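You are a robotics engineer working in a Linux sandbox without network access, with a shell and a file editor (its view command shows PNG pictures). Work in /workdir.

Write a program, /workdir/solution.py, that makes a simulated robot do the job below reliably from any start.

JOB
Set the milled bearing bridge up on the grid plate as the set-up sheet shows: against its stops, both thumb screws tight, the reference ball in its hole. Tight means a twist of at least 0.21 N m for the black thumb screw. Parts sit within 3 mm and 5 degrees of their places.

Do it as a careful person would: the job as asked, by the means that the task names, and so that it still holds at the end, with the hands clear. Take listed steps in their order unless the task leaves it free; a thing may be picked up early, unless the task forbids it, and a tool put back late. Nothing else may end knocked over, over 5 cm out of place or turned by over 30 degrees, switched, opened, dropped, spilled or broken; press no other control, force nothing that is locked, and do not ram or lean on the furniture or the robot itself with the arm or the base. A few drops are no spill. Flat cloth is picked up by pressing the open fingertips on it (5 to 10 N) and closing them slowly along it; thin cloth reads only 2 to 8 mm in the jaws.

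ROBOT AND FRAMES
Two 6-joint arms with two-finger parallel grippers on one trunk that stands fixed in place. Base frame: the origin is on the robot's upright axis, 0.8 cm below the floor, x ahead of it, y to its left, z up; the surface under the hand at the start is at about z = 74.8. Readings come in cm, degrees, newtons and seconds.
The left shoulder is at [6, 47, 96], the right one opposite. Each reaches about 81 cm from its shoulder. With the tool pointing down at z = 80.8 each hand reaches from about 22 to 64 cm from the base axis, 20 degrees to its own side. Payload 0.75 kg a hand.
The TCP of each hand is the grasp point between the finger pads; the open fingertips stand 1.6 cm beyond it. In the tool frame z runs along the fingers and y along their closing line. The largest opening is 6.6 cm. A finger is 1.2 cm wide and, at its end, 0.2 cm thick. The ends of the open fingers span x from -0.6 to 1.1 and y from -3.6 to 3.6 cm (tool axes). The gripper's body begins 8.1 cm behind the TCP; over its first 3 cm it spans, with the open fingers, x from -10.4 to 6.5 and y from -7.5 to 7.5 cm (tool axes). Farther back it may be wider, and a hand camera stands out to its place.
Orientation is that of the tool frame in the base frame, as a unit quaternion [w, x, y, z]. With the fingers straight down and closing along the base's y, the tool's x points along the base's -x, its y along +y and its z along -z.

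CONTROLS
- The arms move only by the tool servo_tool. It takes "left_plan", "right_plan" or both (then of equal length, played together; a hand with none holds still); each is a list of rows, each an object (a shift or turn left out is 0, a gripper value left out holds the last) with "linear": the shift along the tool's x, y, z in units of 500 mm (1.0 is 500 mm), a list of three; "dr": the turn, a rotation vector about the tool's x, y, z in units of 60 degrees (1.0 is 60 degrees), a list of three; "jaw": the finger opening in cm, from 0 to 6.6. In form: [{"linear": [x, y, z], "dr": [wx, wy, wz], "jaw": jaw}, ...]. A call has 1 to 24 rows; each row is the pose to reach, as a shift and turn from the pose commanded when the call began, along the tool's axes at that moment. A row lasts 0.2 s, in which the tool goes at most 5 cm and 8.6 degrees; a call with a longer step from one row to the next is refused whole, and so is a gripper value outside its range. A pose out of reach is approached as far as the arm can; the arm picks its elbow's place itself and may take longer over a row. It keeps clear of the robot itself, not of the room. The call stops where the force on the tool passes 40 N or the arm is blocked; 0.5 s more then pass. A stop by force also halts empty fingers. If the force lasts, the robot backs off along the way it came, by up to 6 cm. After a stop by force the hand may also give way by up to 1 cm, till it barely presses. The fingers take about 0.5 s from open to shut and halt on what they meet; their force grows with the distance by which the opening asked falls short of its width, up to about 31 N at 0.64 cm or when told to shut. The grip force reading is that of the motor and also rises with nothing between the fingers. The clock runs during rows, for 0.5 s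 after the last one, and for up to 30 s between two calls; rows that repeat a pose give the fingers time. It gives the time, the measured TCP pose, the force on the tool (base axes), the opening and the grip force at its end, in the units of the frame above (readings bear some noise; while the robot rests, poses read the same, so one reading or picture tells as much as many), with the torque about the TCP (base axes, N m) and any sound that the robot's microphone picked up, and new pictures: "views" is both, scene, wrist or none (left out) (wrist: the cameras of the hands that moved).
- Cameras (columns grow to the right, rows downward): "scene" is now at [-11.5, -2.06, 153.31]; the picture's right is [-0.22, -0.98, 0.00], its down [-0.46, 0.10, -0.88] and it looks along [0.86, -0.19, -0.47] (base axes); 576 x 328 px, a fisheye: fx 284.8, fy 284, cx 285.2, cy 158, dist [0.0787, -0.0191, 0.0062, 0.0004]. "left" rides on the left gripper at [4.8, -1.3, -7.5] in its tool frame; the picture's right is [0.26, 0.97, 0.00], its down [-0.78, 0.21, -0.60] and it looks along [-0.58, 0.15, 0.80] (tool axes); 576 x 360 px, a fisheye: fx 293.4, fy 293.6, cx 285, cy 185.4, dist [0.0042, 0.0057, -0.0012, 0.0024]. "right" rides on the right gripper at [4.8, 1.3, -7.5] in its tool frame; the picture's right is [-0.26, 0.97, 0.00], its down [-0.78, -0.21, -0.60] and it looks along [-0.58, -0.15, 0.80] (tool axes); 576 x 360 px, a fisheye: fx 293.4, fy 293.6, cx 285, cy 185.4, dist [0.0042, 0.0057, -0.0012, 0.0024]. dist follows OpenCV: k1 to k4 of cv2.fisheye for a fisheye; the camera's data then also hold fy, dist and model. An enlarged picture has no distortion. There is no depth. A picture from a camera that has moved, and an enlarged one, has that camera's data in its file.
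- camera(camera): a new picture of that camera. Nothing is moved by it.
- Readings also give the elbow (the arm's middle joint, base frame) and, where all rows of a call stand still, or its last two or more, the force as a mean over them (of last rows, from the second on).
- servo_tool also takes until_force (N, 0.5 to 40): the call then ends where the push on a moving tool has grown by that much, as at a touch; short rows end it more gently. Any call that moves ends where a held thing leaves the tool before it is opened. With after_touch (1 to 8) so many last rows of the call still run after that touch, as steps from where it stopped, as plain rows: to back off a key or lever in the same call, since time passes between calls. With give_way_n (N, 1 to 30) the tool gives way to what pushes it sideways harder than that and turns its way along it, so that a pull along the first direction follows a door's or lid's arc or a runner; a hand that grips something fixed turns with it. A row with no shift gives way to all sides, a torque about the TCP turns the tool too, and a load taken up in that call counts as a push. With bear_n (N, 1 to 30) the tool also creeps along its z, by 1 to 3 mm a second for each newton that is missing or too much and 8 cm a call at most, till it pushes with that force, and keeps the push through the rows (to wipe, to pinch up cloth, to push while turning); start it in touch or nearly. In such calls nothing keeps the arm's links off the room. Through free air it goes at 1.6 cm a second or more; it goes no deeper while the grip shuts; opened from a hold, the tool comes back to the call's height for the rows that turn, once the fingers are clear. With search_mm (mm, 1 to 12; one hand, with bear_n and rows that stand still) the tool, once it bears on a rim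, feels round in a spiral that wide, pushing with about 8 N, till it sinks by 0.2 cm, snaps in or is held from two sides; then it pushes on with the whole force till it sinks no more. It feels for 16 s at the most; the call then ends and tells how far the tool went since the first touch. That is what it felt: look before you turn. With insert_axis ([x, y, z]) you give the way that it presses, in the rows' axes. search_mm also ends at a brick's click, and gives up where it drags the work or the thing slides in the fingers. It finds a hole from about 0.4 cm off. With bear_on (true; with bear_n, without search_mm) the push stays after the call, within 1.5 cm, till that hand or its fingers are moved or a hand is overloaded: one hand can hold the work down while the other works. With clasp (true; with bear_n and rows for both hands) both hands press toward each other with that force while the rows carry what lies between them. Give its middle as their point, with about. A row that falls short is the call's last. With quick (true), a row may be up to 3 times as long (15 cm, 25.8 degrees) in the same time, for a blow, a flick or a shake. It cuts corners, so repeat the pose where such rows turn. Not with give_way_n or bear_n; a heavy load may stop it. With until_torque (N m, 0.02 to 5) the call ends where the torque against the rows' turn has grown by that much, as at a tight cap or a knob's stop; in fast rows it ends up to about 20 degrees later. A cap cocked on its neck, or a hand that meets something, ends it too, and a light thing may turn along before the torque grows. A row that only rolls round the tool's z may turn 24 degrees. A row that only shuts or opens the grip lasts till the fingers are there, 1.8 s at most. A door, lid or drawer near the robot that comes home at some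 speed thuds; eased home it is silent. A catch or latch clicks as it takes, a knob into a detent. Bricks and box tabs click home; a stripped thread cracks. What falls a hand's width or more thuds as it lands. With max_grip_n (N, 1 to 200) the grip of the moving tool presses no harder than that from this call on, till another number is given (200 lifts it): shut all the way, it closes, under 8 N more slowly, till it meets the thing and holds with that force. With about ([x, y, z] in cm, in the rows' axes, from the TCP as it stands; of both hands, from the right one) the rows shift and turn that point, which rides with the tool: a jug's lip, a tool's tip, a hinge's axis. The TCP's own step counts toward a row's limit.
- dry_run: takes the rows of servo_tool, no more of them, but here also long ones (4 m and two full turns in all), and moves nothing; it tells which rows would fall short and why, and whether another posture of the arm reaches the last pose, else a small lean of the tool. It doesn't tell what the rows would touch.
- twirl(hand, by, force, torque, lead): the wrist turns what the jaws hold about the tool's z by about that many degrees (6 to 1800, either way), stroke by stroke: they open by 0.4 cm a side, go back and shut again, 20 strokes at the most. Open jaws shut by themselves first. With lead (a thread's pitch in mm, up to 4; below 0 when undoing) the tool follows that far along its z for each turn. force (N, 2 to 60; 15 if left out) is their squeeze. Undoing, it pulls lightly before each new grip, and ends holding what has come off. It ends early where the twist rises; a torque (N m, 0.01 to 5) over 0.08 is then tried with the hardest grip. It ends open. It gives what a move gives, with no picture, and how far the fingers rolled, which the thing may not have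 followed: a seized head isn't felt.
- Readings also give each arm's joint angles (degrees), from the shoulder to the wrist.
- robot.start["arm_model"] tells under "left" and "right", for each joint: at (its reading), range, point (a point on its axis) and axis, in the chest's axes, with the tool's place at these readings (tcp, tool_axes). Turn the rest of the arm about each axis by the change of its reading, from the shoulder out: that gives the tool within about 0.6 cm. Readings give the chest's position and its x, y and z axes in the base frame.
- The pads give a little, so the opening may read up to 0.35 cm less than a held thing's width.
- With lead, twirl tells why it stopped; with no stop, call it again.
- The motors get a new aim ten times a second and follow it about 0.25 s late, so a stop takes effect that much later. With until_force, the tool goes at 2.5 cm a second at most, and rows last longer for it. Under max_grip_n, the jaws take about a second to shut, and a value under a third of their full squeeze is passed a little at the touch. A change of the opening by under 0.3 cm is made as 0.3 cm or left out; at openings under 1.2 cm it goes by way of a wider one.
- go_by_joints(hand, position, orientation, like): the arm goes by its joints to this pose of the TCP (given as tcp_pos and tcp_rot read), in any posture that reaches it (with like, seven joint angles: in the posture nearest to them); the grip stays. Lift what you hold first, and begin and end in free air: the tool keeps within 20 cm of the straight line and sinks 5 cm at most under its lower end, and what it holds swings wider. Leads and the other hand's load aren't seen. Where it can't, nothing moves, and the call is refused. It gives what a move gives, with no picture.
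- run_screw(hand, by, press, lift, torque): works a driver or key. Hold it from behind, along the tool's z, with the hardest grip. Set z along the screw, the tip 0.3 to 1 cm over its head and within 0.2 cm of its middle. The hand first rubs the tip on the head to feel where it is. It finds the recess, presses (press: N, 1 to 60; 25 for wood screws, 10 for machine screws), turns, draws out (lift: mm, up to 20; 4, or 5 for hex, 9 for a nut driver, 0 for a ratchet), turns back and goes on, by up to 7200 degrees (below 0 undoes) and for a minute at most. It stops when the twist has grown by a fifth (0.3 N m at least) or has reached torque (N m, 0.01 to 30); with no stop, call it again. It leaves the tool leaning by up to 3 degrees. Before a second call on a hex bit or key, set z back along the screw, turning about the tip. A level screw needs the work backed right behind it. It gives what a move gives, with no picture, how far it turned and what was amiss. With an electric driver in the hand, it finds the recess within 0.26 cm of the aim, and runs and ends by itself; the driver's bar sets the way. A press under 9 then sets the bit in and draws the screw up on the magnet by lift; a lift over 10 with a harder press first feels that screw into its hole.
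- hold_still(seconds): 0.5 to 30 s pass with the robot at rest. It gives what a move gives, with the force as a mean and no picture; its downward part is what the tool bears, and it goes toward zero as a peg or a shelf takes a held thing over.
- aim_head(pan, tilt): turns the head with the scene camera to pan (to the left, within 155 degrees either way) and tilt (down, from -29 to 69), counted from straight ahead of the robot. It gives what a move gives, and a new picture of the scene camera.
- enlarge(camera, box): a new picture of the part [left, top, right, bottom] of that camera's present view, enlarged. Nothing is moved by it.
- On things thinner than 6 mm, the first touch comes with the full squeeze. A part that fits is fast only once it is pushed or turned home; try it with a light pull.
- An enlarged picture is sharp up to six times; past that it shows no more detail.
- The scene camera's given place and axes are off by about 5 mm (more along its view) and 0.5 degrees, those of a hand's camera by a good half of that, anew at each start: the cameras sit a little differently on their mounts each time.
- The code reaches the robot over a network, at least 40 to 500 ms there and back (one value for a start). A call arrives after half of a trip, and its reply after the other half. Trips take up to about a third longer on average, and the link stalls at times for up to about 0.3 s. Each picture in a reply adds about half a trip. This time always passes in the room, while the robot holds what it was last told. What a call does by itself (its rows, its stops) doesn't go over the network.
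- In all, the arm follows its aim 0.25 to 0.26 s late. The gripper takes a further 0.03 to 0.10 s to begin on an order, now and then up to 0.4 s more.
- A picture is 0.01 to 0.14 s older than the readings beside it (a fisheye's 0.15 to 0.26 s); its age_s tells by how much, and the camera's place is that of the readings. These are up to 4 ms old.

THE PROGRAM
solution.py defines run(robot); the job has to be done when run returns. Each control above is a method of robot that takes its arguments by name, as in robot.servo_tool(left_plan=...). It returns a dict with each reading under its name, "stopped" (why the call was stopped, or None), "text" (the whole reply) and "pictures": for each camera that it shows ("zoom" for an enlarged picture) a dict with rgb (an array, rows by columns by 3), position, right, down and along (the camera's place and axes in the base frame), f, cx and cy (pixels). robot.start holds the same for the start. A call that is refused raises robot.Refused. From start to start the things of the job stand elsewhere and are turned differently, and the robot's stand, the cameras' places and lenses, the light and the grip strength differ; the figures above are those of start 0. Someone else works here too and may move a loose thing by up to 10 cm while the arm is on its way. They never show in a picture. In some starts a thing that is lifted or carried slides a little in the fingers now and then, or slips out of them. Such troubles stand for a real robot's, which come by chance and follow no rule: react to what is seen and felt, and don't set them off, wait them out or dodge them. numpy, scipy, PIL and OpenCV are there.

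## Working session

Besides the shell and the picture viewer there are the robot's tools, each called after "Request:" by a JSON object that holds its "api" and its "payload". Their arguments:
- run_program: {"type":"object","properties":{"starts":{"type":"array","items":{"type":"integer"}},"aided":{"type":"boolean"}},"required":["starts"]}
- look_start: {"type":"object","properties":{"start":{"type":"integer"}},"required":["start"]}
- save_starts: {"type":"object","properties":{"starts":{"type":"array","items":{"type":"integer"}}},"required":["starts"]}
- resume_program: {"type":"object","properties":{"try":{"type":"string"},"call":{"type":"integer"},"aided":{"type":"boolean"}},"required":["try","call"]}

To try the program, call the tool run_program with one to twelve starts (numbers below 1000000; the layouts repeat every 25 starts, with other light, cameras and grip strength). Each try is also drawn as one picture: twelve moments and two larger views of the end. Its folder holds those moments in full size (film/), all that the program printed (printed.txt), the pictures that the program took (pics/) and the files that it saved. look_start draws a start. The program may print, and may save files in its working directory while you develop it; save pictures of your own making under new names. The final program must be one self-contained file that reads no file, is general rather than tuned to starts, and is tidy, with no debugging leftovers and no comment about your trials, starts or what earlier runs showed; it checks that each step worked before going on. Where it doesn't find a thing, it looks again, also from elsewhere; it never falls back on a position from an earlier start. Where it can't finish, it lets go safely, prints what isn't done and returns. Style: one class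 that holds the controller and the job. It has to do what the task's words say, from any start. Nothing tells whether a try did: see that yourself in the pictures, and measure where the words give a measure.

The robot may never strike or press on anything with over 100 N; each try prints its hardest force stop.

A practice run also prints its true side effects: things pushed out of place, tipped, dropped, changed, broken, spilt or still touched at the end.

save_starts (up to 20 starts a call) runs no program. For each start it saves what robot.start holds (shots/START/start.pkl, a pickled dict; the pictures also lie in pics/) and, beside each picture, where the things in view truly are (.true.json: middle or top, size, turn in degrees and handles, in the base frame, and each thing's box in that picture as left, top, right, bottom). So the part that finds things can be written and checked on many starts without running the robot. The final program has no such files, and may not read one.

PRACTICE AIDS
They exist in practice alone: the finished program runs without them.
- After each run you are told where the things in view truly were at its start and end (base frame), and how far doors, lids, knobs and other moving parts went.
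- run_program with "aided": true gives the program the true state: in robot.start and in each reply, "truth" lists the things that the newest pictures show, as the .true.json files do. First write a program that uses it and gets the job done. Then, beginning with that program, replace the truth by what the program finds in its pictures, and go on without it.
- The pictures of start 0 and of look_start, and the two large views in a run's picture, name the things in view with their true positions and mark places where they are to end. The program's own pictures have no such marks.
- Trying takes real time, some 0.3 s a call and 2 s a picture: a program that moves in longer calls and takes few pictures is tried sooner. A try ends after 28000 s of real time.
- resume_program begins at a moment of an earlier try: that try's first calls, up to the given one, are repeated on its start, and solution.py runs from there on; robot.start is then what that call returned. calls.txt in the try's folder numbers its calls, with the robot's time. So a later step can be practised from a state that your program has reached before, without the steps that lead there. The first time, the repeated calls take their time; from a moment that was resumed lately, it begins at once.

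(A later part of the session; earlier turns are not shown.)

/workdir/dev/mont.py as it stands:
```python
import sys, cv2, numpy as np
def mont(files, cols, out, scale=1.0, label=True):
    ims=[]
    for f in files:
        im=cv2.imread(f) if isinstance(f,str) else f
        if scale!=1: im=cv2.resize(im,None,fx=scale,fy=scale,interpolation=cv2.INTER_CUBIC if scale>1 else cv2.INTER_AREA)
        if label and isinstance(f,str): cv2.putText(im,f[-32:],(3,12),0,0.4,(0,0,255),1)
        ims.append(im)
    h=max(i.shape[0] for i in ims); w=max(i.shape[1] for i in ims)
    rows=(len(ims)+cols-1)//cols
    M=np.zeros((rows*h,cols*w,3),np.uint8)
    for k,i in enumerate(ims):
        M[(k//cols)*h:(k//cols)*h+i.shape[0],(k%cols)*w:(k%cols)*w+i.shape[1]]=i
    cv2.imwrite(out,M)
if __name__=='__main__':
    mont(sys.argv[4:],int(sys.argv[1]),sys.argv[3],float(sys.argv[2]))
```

View /tmp/m1.png

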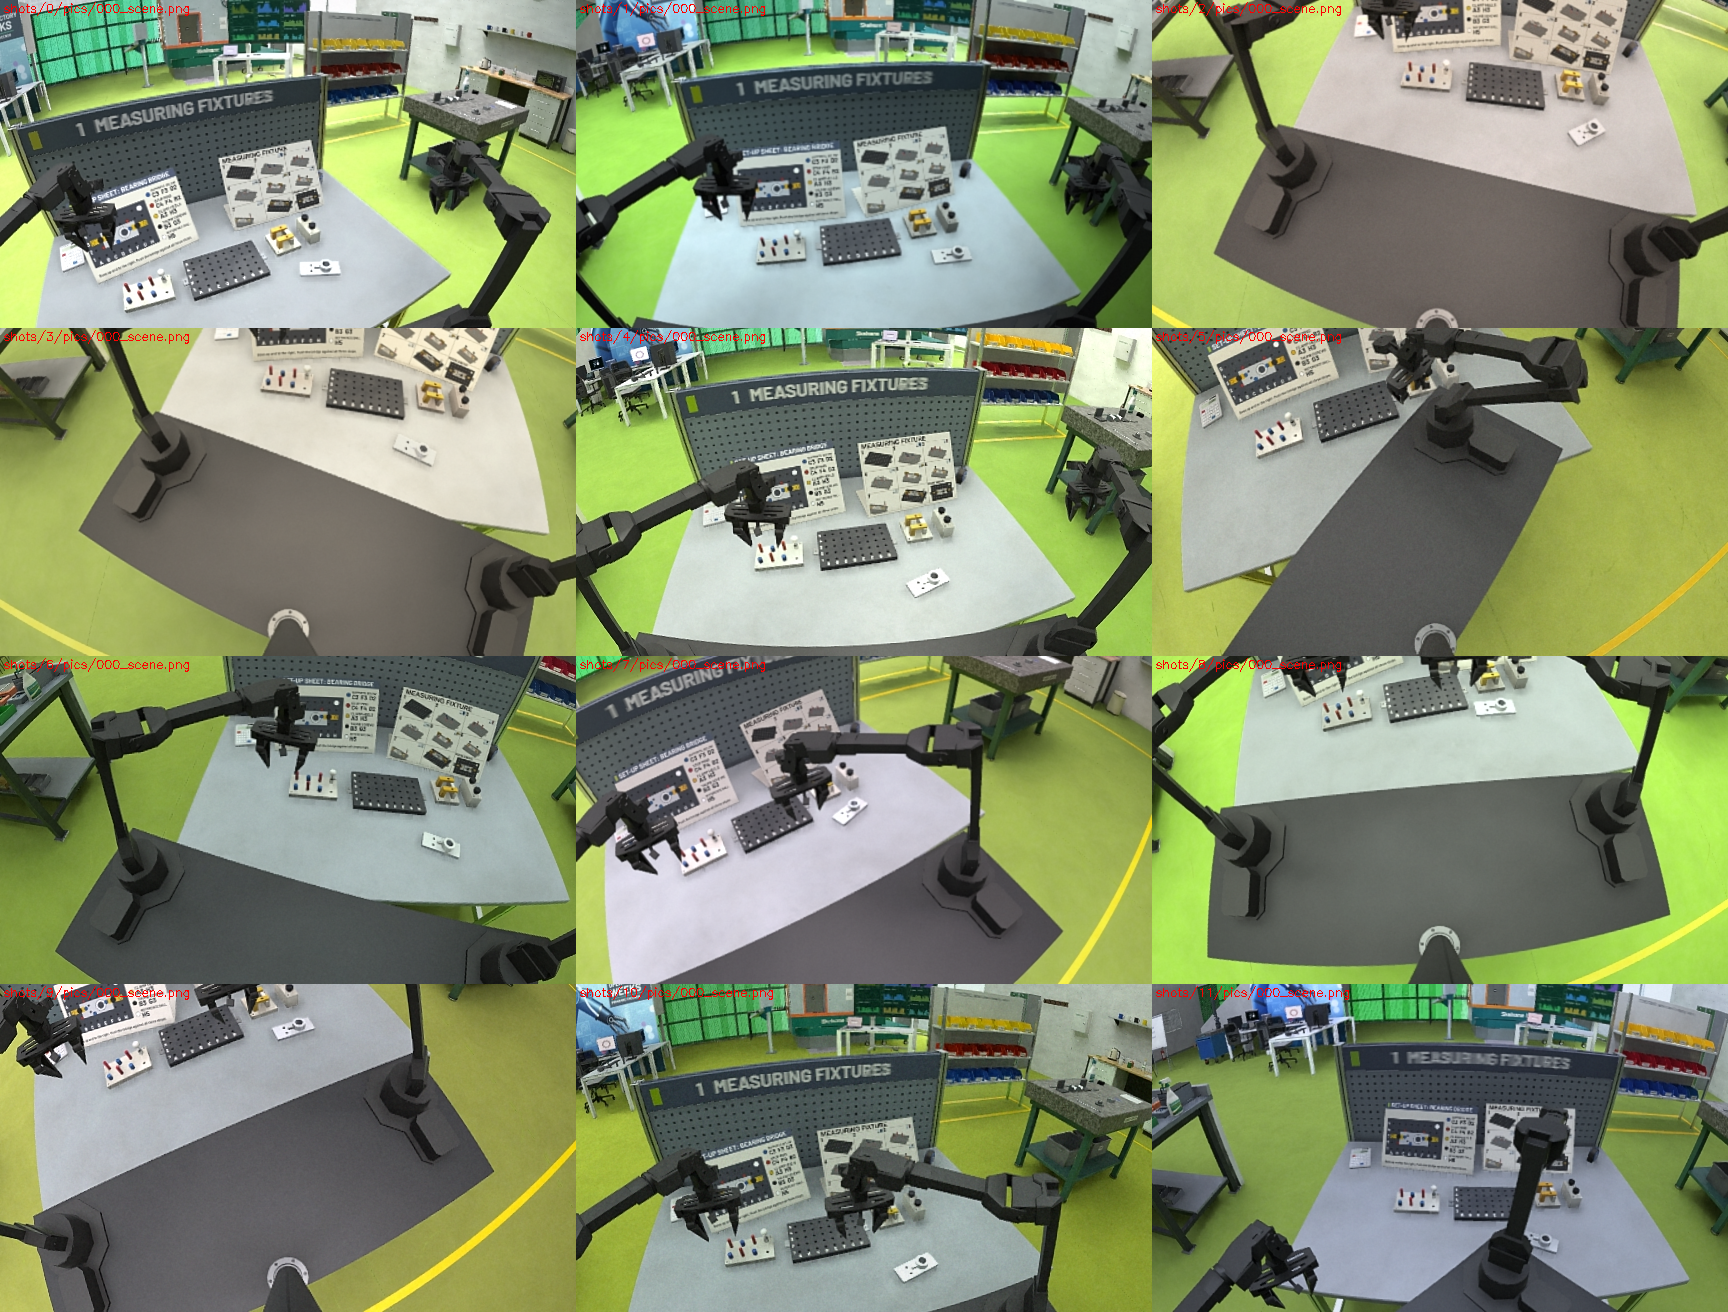

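View /tmp/m2.png

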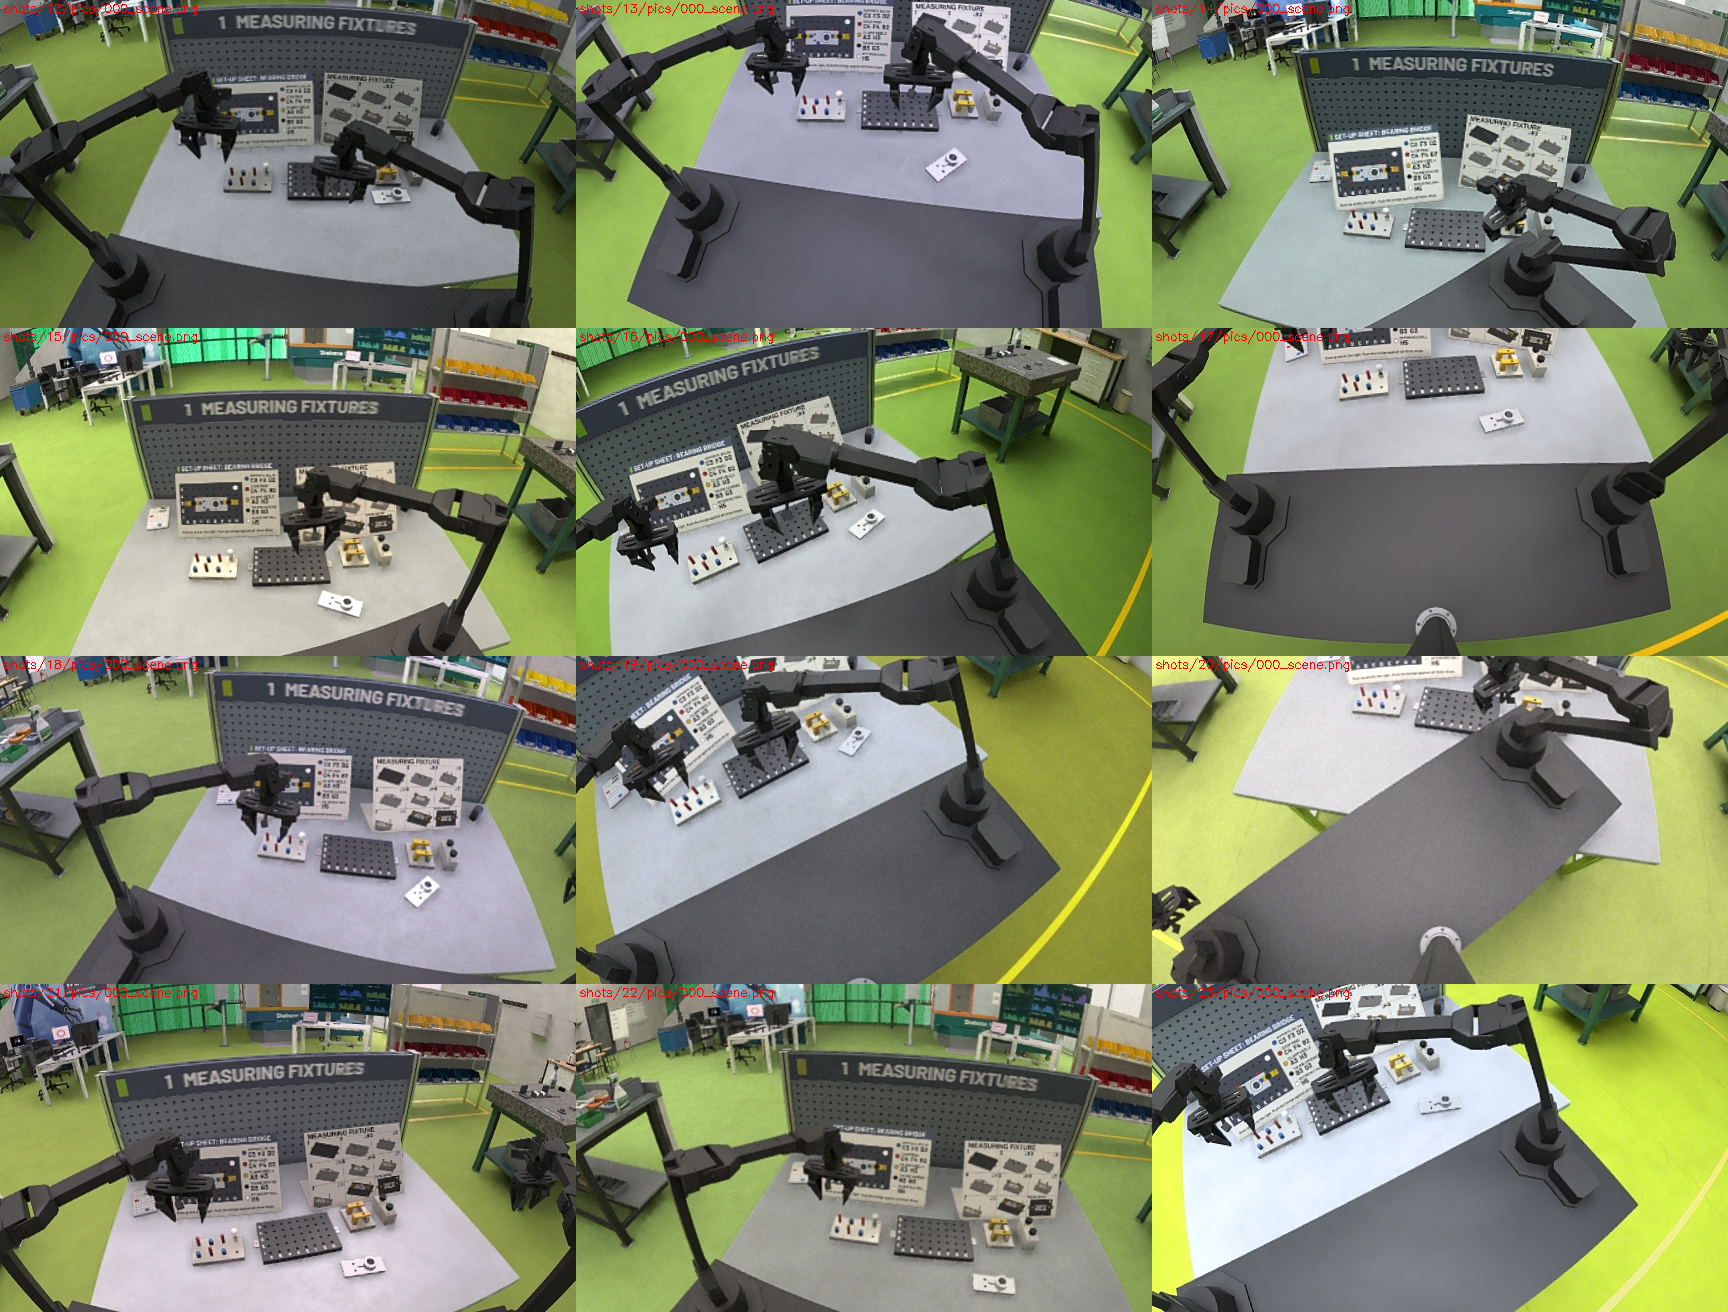

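```bash
cd /workdir && cat > solution.py <<'E'
import numpy as np, json
def run(robot):
    print(json.dumps(robot.start.get('truth')))
    print([m for m in dir(robot) if not m.startswith('_')])
    for box in ([170,120,295,215],[305,110,420,195],[185,200,250,245],[245,200,345,260],[305,112,365,155],[355,112,420,160],[305,150,365,192],[355,150,420,195]):
        r=robot.enlarge(camera='scene',box=box)
        p=r['pictures']['zoom']
        print({k:(v if k!='rgb' else v.shape) for k,v in p.items()})
    print(r['text'])
    print(r.keys())
E
```

```text
(no output)
```

Request:
{"api": "run_program", "payload": {"starts": [14], "aided": true}}

```text
start 14: the program ran to its end; ended at 2 s after 8 calls; force stops 0; side effects: none; picture: runs/004_start14/film.png
truly, at the start (base frame, cm): reference ball middle [53.3, -27.4, 78.6], turned -128.0 degrees; yellow clamp middle [24.7, -61.9, 77.7], turned -128.0 degrees; yellow clamp middle [28.9, -65.3, 77.7], turned -128.0 degrees; black thumb screw middle [17.6, -70.8, 78.5], turned -128.0 degrees; black thumb screw middle [21.9, -74.2, 78.5], turned -128.0 degrees; leaflet middle [45.9, -81.6, 87.7], turned -139.0 degrees
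truly, at the end (base frame, cm): reference ball middle [53.3, -27.4, 78.6], turned -128.0 degrees; yellow clamp middle [24.7, -61.9, 77.7], turned -128.0 degrees; yellow clamp middle [28.9, -65.3, 77.7], turned -128.0 degrees; black thumb screw middle [17.6, -70.8, 78.5], turned -128.0 degrees; black thumb screw middle [21.9, -74.2, 78.5], turned -128.0 degrees; leaflet middle [45.9, -81.6, 87.7], turned -139.0 degrees
ame": "black thumb screw", "centre": [21.9, -74.2, 78.5], "size": [2.8, 2.8, 6.9], "yaw": -128.0, "tilt": 0, "foot_top_z": [75.1, 82.0]}, {"name": "leaflet", "centre": [45.9, -81.6, 87.7], "size": [42.0, 19.3, 26.5], "yaw": -139.0, "tilt": 0, "foot_top_z": [74.4, 100.9]}]
['Refused', 'start']
{'position': array([-13.25,  -4.26, 152.11]), 'right': array([-0.5557, -0.8314,  0.0041]), 'down': array([-0.4828,  0.3187, -0.8157]), 'along': array([ 0.6768, -0.4553, -0.5785]), 'f': 1246.9, 'cx': 532.4, 'cy': 243.2, 'age_s': 0.239, 'rgb': (576, 576, 3)}
{'position': array([-13.25,  -4.27, 152.11]), 'right': array([-0.5557, -0.8314,  0.0041]), 'down': array([-0.4828,  0.3187, -0.8157]), 'along': array([ 0.6768, -0.4553, -0.5785]), 'f': 1318.3, 'cx': -92.1, 'cy': 315.5, 'age_s': 0.225, 'rgb': (576, 576, 3)}
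{'position': array([-13.25,  -4.27, 152.11]), 'right': array([-0.5557, -0.8314,  0.0041]), 'down': array([-0.4828,  0.3187, -0.8157]), 'along': array([ 0.6768, -0.4553, -0.5785]), 'f': 2148.7, 'cx': 822.5, 'cy': -221.5, 'age_s': 0.244, 'rgb': (576, 576, 3)}
{'position': array([-13.25,  -4.27, 152.11]), 'right': array([-0.5557, -0.8314,  0.0041]), 'down': array([-0.4828,  0.3187, -0.8157]), 'along': array([ 0.6768, -0.4553, -0.5785]), 'f': 1570.3, 'cx': 230.6, 'cy': -124.4, 'age_s': 0.24, 'rgb': (576, 576, 3)}
{'position': array([-13.25,  -4.27, 152.11]), 'right': array([-0.5557, -0.8314,  0.0041]), 'down': array([-0.4828,  0.3187, -0.8157]), 'along': array([ 0.6768, -0.4553, -0.5785]), 'f': 2148.7, 'cx': -96.2, 'cy': 478.4, 'age_s': 0.249, 'rgb': (576, 576, 3)}
{'position': array([-13.25,  -4.27, 152.11]), 'right': array([-0.5557, -0.8314,  0.0041]), 'down': array([-0.4828,  0.3187, -0.8157]), 'along': array([ 0.6768, -0.4553, -0.5785]), 'f': 2148.7, 'cx': -523.4, 'cy': 465.9, 'age_s': 0.222, 'rgb': (576, 576, 3)}
{'position': array([-13.25,  -4.27, 152.11]), 'right': array([-0.5557, -0.8314,  0.0041]), 'down': array([-0.4828,  0.3187, -0.8157]), 'along': array([ 0.6768, -0.4553, -0.5785]), 'f': 2148.7, 'cx': -95.2, 'cy': 187.0, 'age_s': 0.241, 'rgb': (576, 576, 3)}
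{'position': array([-13.25,  -4.27, 152.11]), 'right': array([-0.5557, -0.8314,  0.0041]), 'down': array([-0.4828,  0.3187, -0.8157]), 'along': array([ 0.6768, -0.4553, -0.5785]), 'f': 2148.7, 'cx': -522.0, 'cy': 170.7, 'age_s': 0.227, 'rgb': (576, 576, 3)}
7.54 times; it has an f, cx and cy of its own
dict_keys(['stopped', 'text', '7.54 times; it has an f, cx and cy of its own', 'truth', 'pictures'])
```

```bash
cd /workdir && ls -R runs/004_start14 | head -60; cat runs/004_start14/calls.txt; python3 dev/mont.py 2 1.5 /tmp/m1.png $(ls runs/004_start14/pics/*zoom*.png | head -4);  python3 dev/mont.py 2 1.5 /tmp/m2.png $(ls runs/004_start14/pics/*zoom*.png | tail -4)
```

```text
runs/004_start14:
calls.txt
film
film.png
pics
printed.txt
solution.py

runs/004_start14/film:
00_0s.png
01_0s.png
02_0s.png
03_0s.png
04_0s.png
05_0s.png
06_2s.png
07_2s.png
08_2s.png
09_2s.png
10_2s.png
11_2s.png

runs/004_start14/pics:
000_left.json
000_left.png
000_right.json
000_right.png
000_scene.json
000_scene.png
001_zoom.json
001_zoom.png
002_zoom.json
002_zoom.png
003_zoom.json
003_zoom.png
004_zoom.json
004_zoom.png
005_zoom.json
005_zoom.png
006_zoom.json
006_zoom.png
007_zoom.json
007_zoom.png
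008_zoom.json
008_zoom.png
1 0.1 s enlarge
2 0.3 s enlarge
3 0.6 s enlarge
4 0.8 s enlarge
5 1.0 s enlarge
6 1.2 s enlarge
7 1.4 s enlarge
8 1.7 s enlarge
```

View /tmp/m1.png

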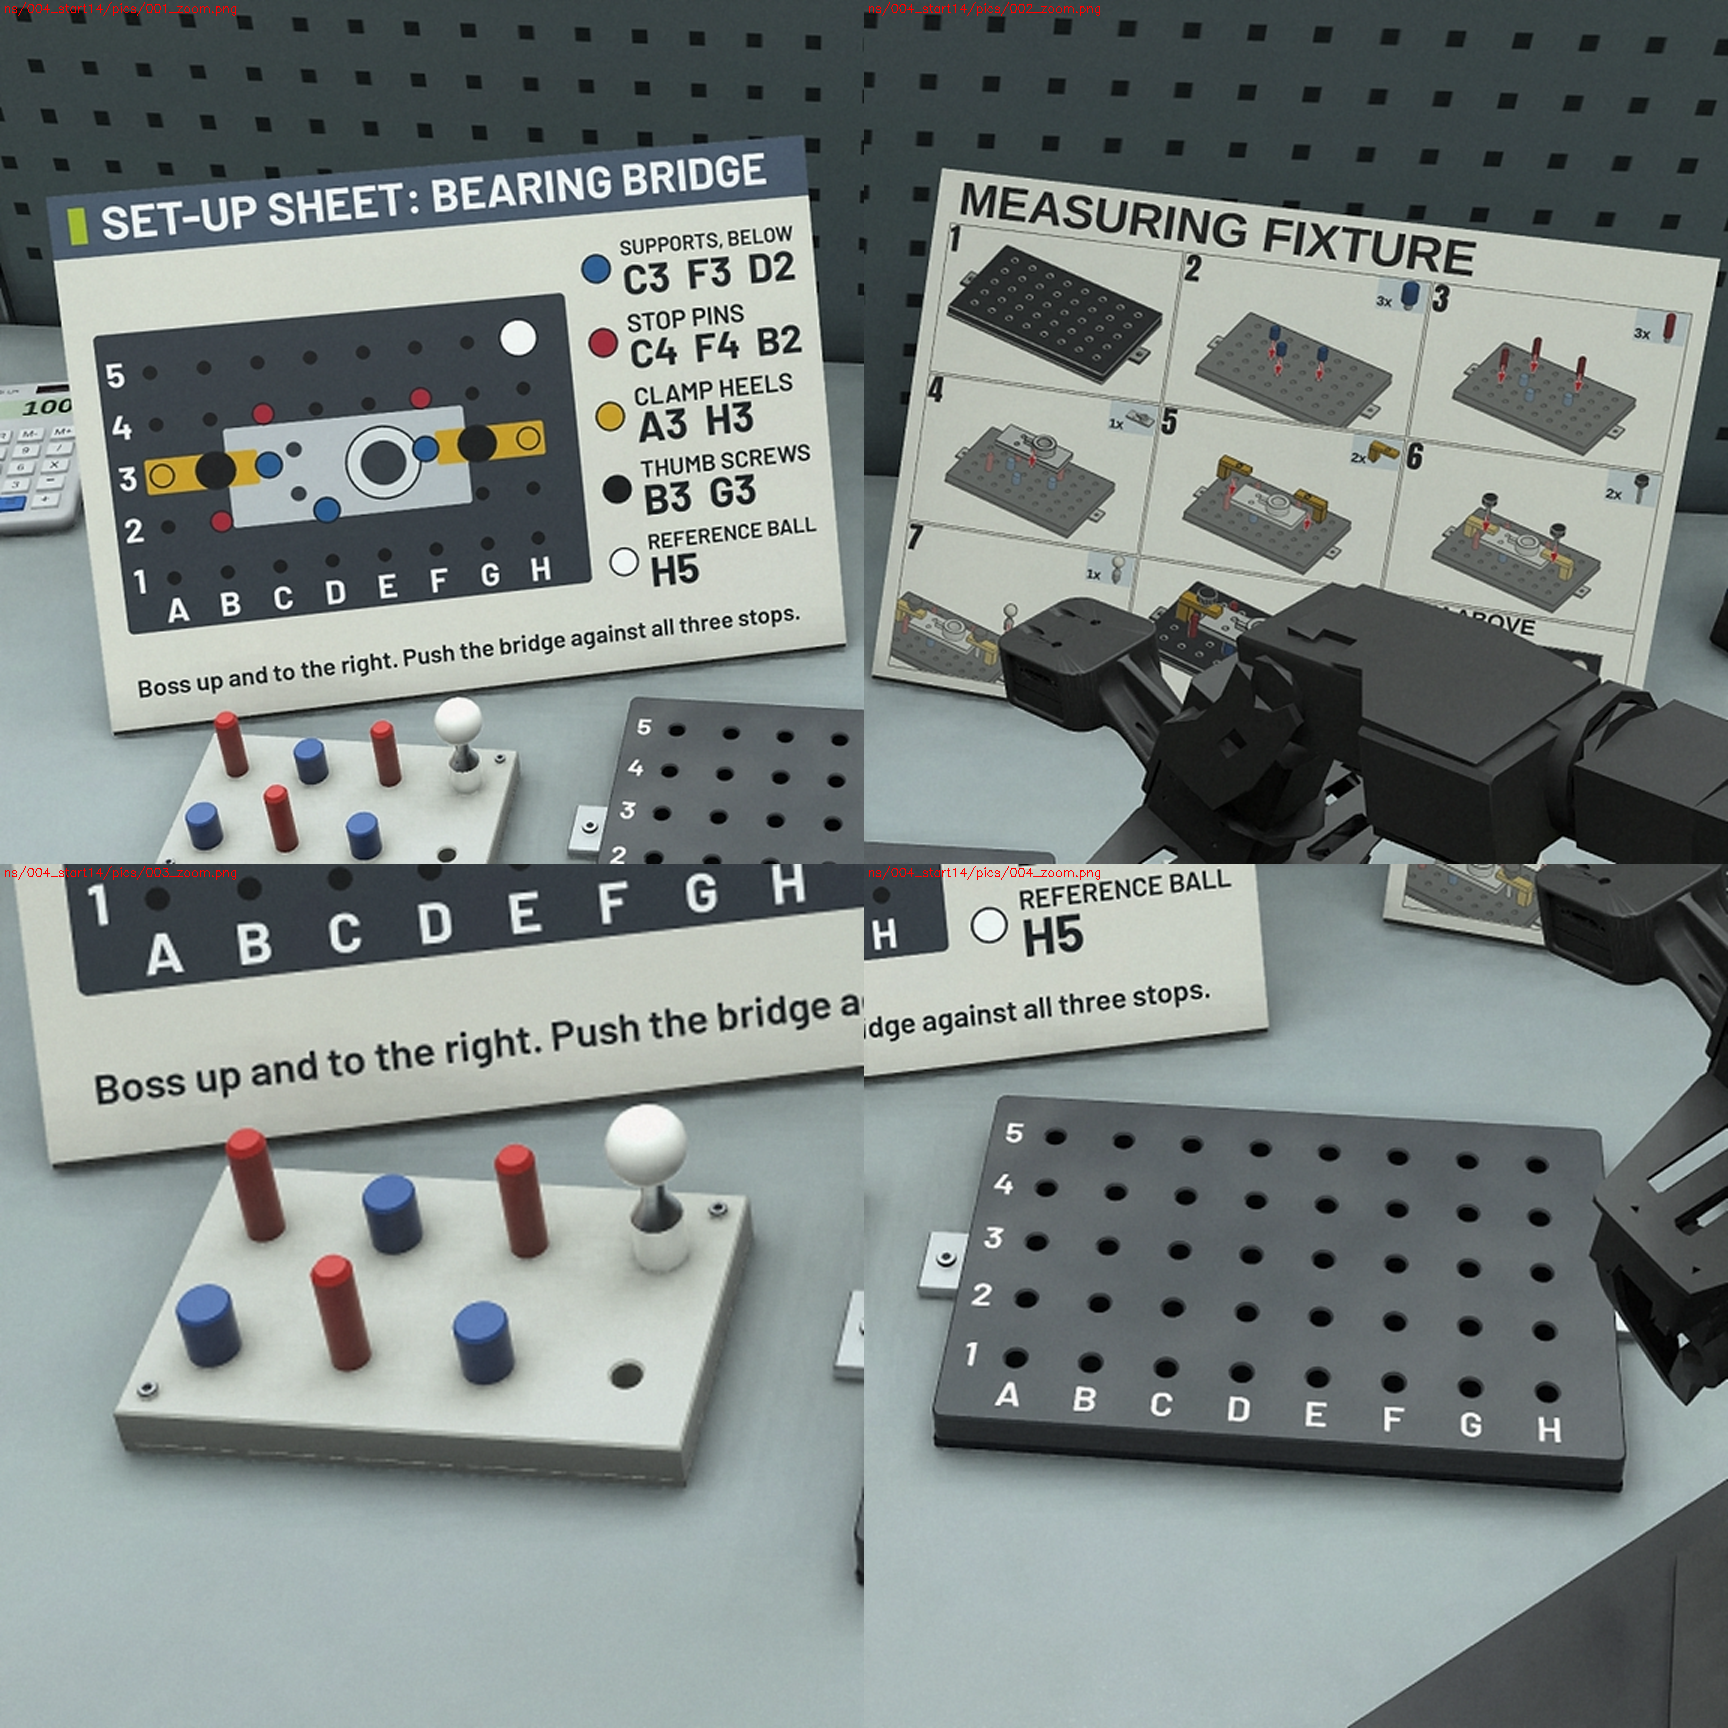

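View /tmp/m2.png

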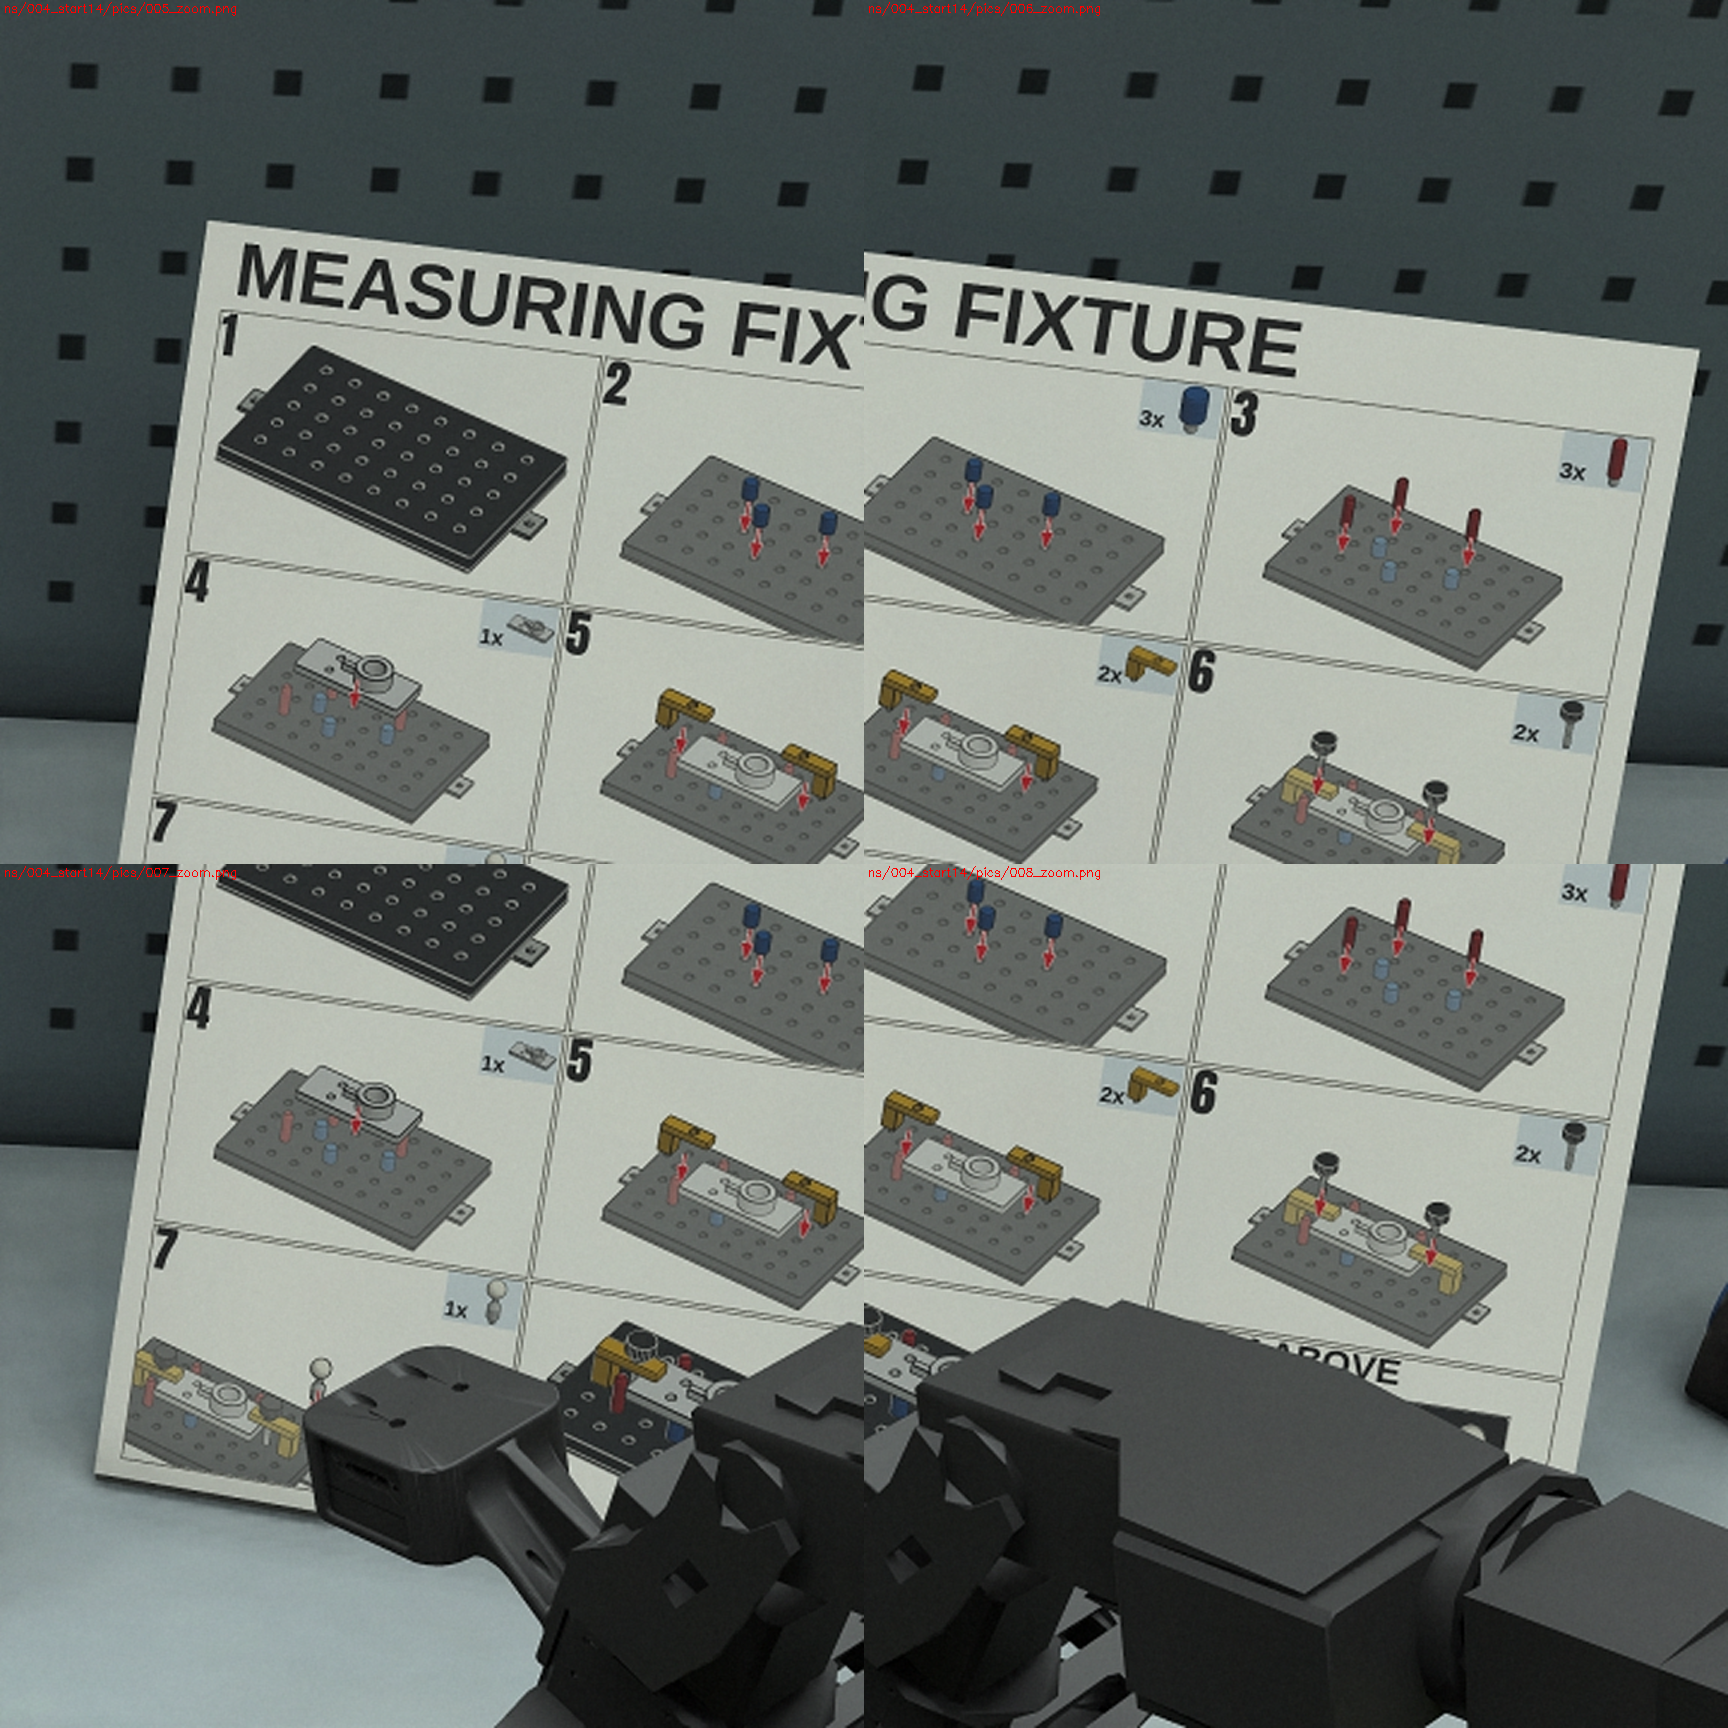

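```bash
cd /workdir && cat > dev/geo0.py <<'E'
import json, numpy as np, cv2
c=json.load(open('runs/004_start14/pics/004_zoom.json'))
print(c)
def bp(u,v,z):
    d=np.array(c['along'])+np.array(c['right'])*(u-c['cx'])/c['f']+np.array(c['down'])*(v-c['cy'])/c['f']
    p=np.array(c['position']); return p+d*(z-p[2])/d[2]
P={'A1':(1015,1358),'H1':(1546,1392),'A5':(1056,1137),'H5':(1536,1165),'cFL':(935,1413),'cFR':(1624,1456),'cBL':(998,1095),'cBR':(1601,1130)}
yaw=np.radians(-128); U=np.array([np.cos(yaw),np.sin(yaw),0]);V=np.array([-np.sin(yaw),np.cos(yaw),0])
Q={k:bp((u-864)/1.5,(v-864)/1.5,76.4) for k,(u,v) in P.items()}
o=(Q['A1']+Q['H1']+Q['A5']+Q['H5'])/4
print(o)
for k,q in Q.items(): print(k,q.round(2),((q-o)@U).round(2),((q-o)@V).round(2))
for n,q in [('ball',[53.3,-27.4,0]),('clamp',[24.7,-61.9,0]),('clamp',[28.9,-65.3,0]),('screw',[17.6,-70.8,0]),('screw',[21.9,-74.2,0])]:
    q=np.array(q);print(n,((q-o)@U).round(2),((q-o)@V).round(2))
b=np.array([53.3,-27.4,0])-o; bu,bv=b@U,b@V
for s in range(25):
    T={}
    for cam in ['scene','left','right']:
        for t in json.load(open(f'/workdir/shots/{s}/pics/000_{cam}.true.json'))['things']:
            T[(t['name'],tuple(t['centre']))]=t
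    ball=[t for t in T.values() if t['name']=='reference ball'][0]
    yaw=np.radians(ball['yaw']); U=np.array([np.cos(yaw),np.sin(yaw)]);V=np.array([-np.sin(yaw),np.cos(yaw)])
    o=np.array(ball['centre'][:2])-bu*U-bv*V
    L=np.array([6,47]);R=np.array([6,-47])
    def d(u,v):
        p=o+u*U+v*V; return '%3.0f/%3.0f'%(np.linalg.norm(p-L),np.linalg.norm(p-R))
    br=[t for t in T.values() if 'bridge' in t['name']]
    bs=''
    if br:
        q=np.array(br[0]['centre'][:2])-o; bs='br %.0f %.0f yaw %.0f %s'%(q@U,q@V,br[0]['yaw']-ball['yaw'],d(q@U,q@V))
    for t in T.values():
        if t['name'] in('set-up sheet','leaflet'):
            q=np.array(t['centre'][:2])-o; bs+=' %s %.0f %.0f %.0f'%(t['name'][:3],q@U,q@V,t['yaw']-ball['yaw'])
    print('%2d'%s,ball['yaw'],o.round(0),'rackFL',d(bu-12.6,bv-4.8),'rackBL',d(bu-12.6,bv),'ball',d(bu,bv),'A3',d(-10.5,0),'B3',d(-7.5,0),'G3',d(7.5,0),'H5',d(10.5,6),'scrB',d(34.3,4.5),bs)
E
python3 dev/geo0.py
```

```text
{'position': [-13.25, -4.27, 152.11], 'right': [-0.5557, -0.8314, 0.0041], 'down': [-0.4828, 0.3187, -0.8157], 'along': [0.6768, -0.4553, -0.5785], 'f': 1570.3, 'cx': 230.6, 'cy': -124.4, 'age_s': 0.24}
[ 39.19192759 -43.53025441  76.4       ]
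A1 [ 40.97 -31.64  76.4 ] -10.46 -5.93
H1 [ 28.12 -48.05  76.4 ] 10.37 -5.94
A5 [ 50.25 -39.03  76.4 ] -10.35 5.94
H5 [ 37.43 -55.41  76.4 ] 10.44 5.93
cFL [ 40.41 -27.77  76.4 ] -13.17 -8.75
cFR [ 24.23 -48.59  76.4 ] 13.2 -8.67
cBL [ 53.85 -38.18  76.4 ] -13.24 8.25
cBR [ 37.44 -59.11  76.4 ] 13.36 8.21
ball -21.4 1.19
clamp 23.4 -0.11
clamp 23.49 5.29
screw 34.78 -0.23
screw 34.81 5.26
 0 -76.0 [57.  4.] rackFL  40/ 92 rackBL  45/ 95 ball  51/ 86 A3  58/ 78 B3  60/ 76 G3  72/ 69 H5  78/ 73 scrB  98/ 66 br 29 -14 yaw -26  87/ 48 set -28 23 13
 1 -83.0 [57. -3.] rackFL  47/ 88 rackBL  51/ 91 ball  58/ 82 A3  64/ 74 B3  66/ 72 G3  78/ 63 H5  84/ 68 scrB 103/ 61 br 30 -13 yaw -6  92/ 43 set -24 23 0
 2 -82.0 [58. -4.] rackFL  47/ 88 rackBL  51/ 91 ball  58/ 81 A3  64/ 73 B3  67/ 71 G3  79/ 64 H5  85/ 68 scrB 104/ 62 br 28 -16 yaw 33  90/ 42 set -24 26 14
 3 -77.0 [57.  3.] rackFL  42/ 92 rackBL  46/ 95 ball  53/ 86 A3  59/ 78 B3  62/ 76 G3  74/ 68 H5  79/ 73 scrB  99/ 66 br 17 -21 yaw -17  73/ 46 set -24 23 15
 4 -83.0 [59. -2.] rackFL  48/ 90 rackBL  53/ 93 ball  59/ 84 A3  65/ 76 B3  67/ 74 G3  78/ 66 H5  84/ 70 scrB 103/ 63 br 20 -21 yaw 15  80/ 41
 5 -125.0 [ 41. -43.] rackFL  79/ 61 rackBL  84/ 63 ball  87/ 52 A3  91/ 43 B3  93/ 40 G3 101/ 30 H5 107/ 35 scrB 122/ 33  lea 30 24 -3
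 6 -78.0 [ 65. -13.] rackFL  56/ 83 rackBL  60/ 86 ball  68/ 79 A3  76/ 72 B3  78/ 71 G3  91/ 67 H5  96/ 72 scrB 117/ 71 br 16 -22 yaw -18  90/ 43
 7 -87.0 [ 62. -10.] rackFL  56/ 87 rackBL  60/ 90 ball  66/ 81 A3  72/ 73 B3  75/ 71 G3  86/ 64 H5  92/ 68 scrB 110/ 62 br 27 -12 yaw 16  96/ 46
 8 -82.0 [58. -2.] rackFL  46/ 89 rackBL  51/ 92 ball  57/ 83 A3  64/ 75 B3  66/ 73 G3  78/ 65 H5  84/ 69 scrB 103/ 62 br 22 -11 yaw -6  85/ 49
 9 -89.0 [60. -5.] rackFL  53/ 91 rackBL  58/ 94 ball  63/ 84 A3  68/ 76 B3  70/ 74 G3  81/ 65 H5  87/ 69 scrB 105/ 60 br 30 -14 yaw -3  91/ 43
10 -85.0 [57. -5.] rackFL  48/ 88 rackBL  53/ 91 ball  59/ 81 A3  65/ 73 B3  67/ 71 G3  79/ 62 H5  85/ 66 scrB 104/ 59 br 24 -22 yaw 11  84/ 35
11 -134.0 [ 33. -76.] rackFL 107/ 49 rackBL 112/ 52 ball 117/ 46 A3 120/ 41 B3 122/ 40 G3 130/ 41 H5 137/ 47 scrB 151/ 57 br 16 -20 yaw -24 120/ 26 lea 21 30 -3
12 -81.0 [59. -1.] rackFL  47/ 91 rackBL  51/ 94 ball  58/ 85 A3  64/ 77 B3  66/ 75 G3  78/ 67 H5  84/ 71 scrB 103/ 65 br 23 -8 yaw 3  87/ 54
13 -83.0 [57. -2.] rackFL  46/ 90 rackBL  51/ 92 ball  57/ 83 A3  63/ 75 B3  65/ 73 G3  77/ 64 H5  83/ 68 scrB 102/ 61 br 14 -23 yaw 38  72/ 41
14 -128.0 [ 39. -44.] rackFL  80/ 61 rackBL  85/ 62 ball  88/ 51 A3  91/ 41 B3  93/ 39 G3 101/ 29 H5 107/ 33 scrB 121/ 31  lea 26 29 -11
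15 -103.0 [ 55. -24.] rackFL  64/ 78 rackBL  69/ 80 ball  74/ 70 A3  79/ 61 B3  81/ 59 G3  91/ 50 H5  97/ 54 scrB 114/ 47 br 15 -18 yaw -26  86/ 31
16 -79.0 [57. -1.] rackFL  44/ 89 rackBL  48/ 92 ball  55/ 83 A3  62/ 75 B3  64/ 73 G3  76/ 65 H5  82/ 69 scrB 102/ 63 br 26 -14 yaw 14  87/ 46
17 -85.0 [58. -5.] rackFL  49/ 89 rackBL  53/ 92 ball  60/ 82 A3  66/ 74 B3  68/ 72 G3  79/ 63 H5  85/ 67 scrB 104/ 60 br 16 -22 yaw 11  77/ 40 set -23 22 -5
18 -82.0 [60. -3.] rackFL  49/ 89 rackBL  53/ 93 ball  60/ 83 A3  66/ 75 B3  68/ 74 G3  80/ 66 H5  86/ 70 scrB 105/ 64 br 22 -14 yaw 43  86/ 48
19 -85.0 [57. -6.] rackFL  49/ 87 rackBL  53/ 90 ball  60/ 80 A3  66/ 72 B3  68/ 70 G3  80/ 62 H5  86/ 66 scrB 105/ 59 br 31 -10 yaw 25  95/ 44 set -26 24 18
20 -137.0 [ 32. -48.] rackFL  84/ 55 rackBL  89/ 56 ball  92/ 45 A3  94/ 35 B3  95/ 32 G3 102/ 22 H5 109/ 26 scrB 122/ 28  lea 26 27 13
21 -77.0 [55. -3.] rackFL  42/ 85 rackBL  46/ 88 ball  54/ 79 A3  62/ 71 B3  64/ 70 G3  77/ 63 H5  83/ 67 scrB 103/ 62 br 17 -18 yaw -7  79/ 42
22 -80.0 [58.  1.] rackFL  44/ 91 rackBL  49/ 94 ball  55/ 85 A3  61/ 76 B3  64/ 75 G3  75/ 67 H5  81/ 71 scrB 101/ 64 br 19 -18 yaw -5  78/ 45 set -24 25 0
23 -90.0 [58. -8.] rackFL  53/ 87 rackBL  58/ 90 ball  63/ 80 A3  69/ 72 B3  71/ 70 G3  82/ 61 H5  88/ 65 scrB 106/ 57 br 27 -19 yaw -20  89/ 35
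24 -81.0 [58. -2.] rackFL  45/ 89 rackBL  50/ 92 ball  56/ 83 A3  63/ 75 B3  65/ 73 G3  77/ 65 H5  83/ 69 scrB 102/ 63 br 22 -16 yaw -1  83/ 45 set -22 20 4
```

```bash
cd /workdir && cat > dev/lib0.py <<'E'
import numpy as np, json, pickle, cv2
from scipy.spatial.transform import Rotation as Rot
def q2R(q): return Rot.from_quat([q[1],q[2],q[3],q[0]]).as_matrix()
def R2q(R):
    x,y,z,w=Rot.from_matrix(R).as_quat(); return [float(w),float(x),float(y),float(z)]
def Rz(a): return Rot.from_euler('z',a,degrees=True).as_matrix()
def Ry(a): return Rot.from_euler('y',a,degrees=True).as_matrix()
def Rx(a): return Rot.from_euler('x',a,degrees=True).as_matrix()
def toolR(az,tilt): return Rz(az)@Ry(-tilt)@np.diag([-1.,1,-1])
def proj(c,P):
    P=np.atleast_2d(P)-np.array(c['position'])
    x,y,z=P@np.array(c['right']),P@np.array(c['down']),P@np.array(c['along'])
    if c.get('model')=='fisheye':
        r=np.hypot(x,y)+1e-12; t=np.arctan2(r,z); k=c['dist']
        td=t*(1+k[0]*t**2+k[1]*t**4+k[2]*t**6+k[3]*t**8)
        return np.stack([c['cx']+c['f']*td*x/r,c['cy']+c['fy']*td*y/r],1)
    return np.stack([c['cx']+c['f']*x/z,c['cy']+c['f']*y/z],1)
def zoom_at(robot,name,cam,P,half):
    u,v=proj(cam,P)[0]
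    return robot.enlarge(camera=name,box=[int(u-half),int(v-half),int(u+half),int(v+half)])
E
cat dev/lib0.py > solution.py; cat >> solution.py <<'E'
def run(robot):
    r=robot.go_by_joints(hand='left',position=[25,45,105],orientation=R2q(toolR(0,0)))
    print(r['text'])
    r=robot.aim_head(pan=-20,tilt=45); cam=r['pictures']['scene']
    print(r['text'])
    for P in ([62.5,-26.3,77],[64,-37.5,77],[47.7,-35,75]):
        zoom_at(robot,'scene',cam,np.array(P),30)
    r=robot.aim_head(pan=10,tilt=30); cam=r['pictures']['scene']
    for az,tilt,pos in ((-80,0,[35,6,112]),(-80,60,[35,0,120]),(10,0,[35,6,112])):
        try:
            r=robot.go_by_joints(hand='left',position=pos,orientation=R2q(toolR(az,tilt)))
            print(r['text'])
            R=q2R(r['left_tcp_rot'])
            zoom_at(robot,'scene',cam,np.array(r['left_tcp_pos'])-R[:,2]*8,75)
        except robot.Refused as e: print(e)
E
```

```text
(no output)
```

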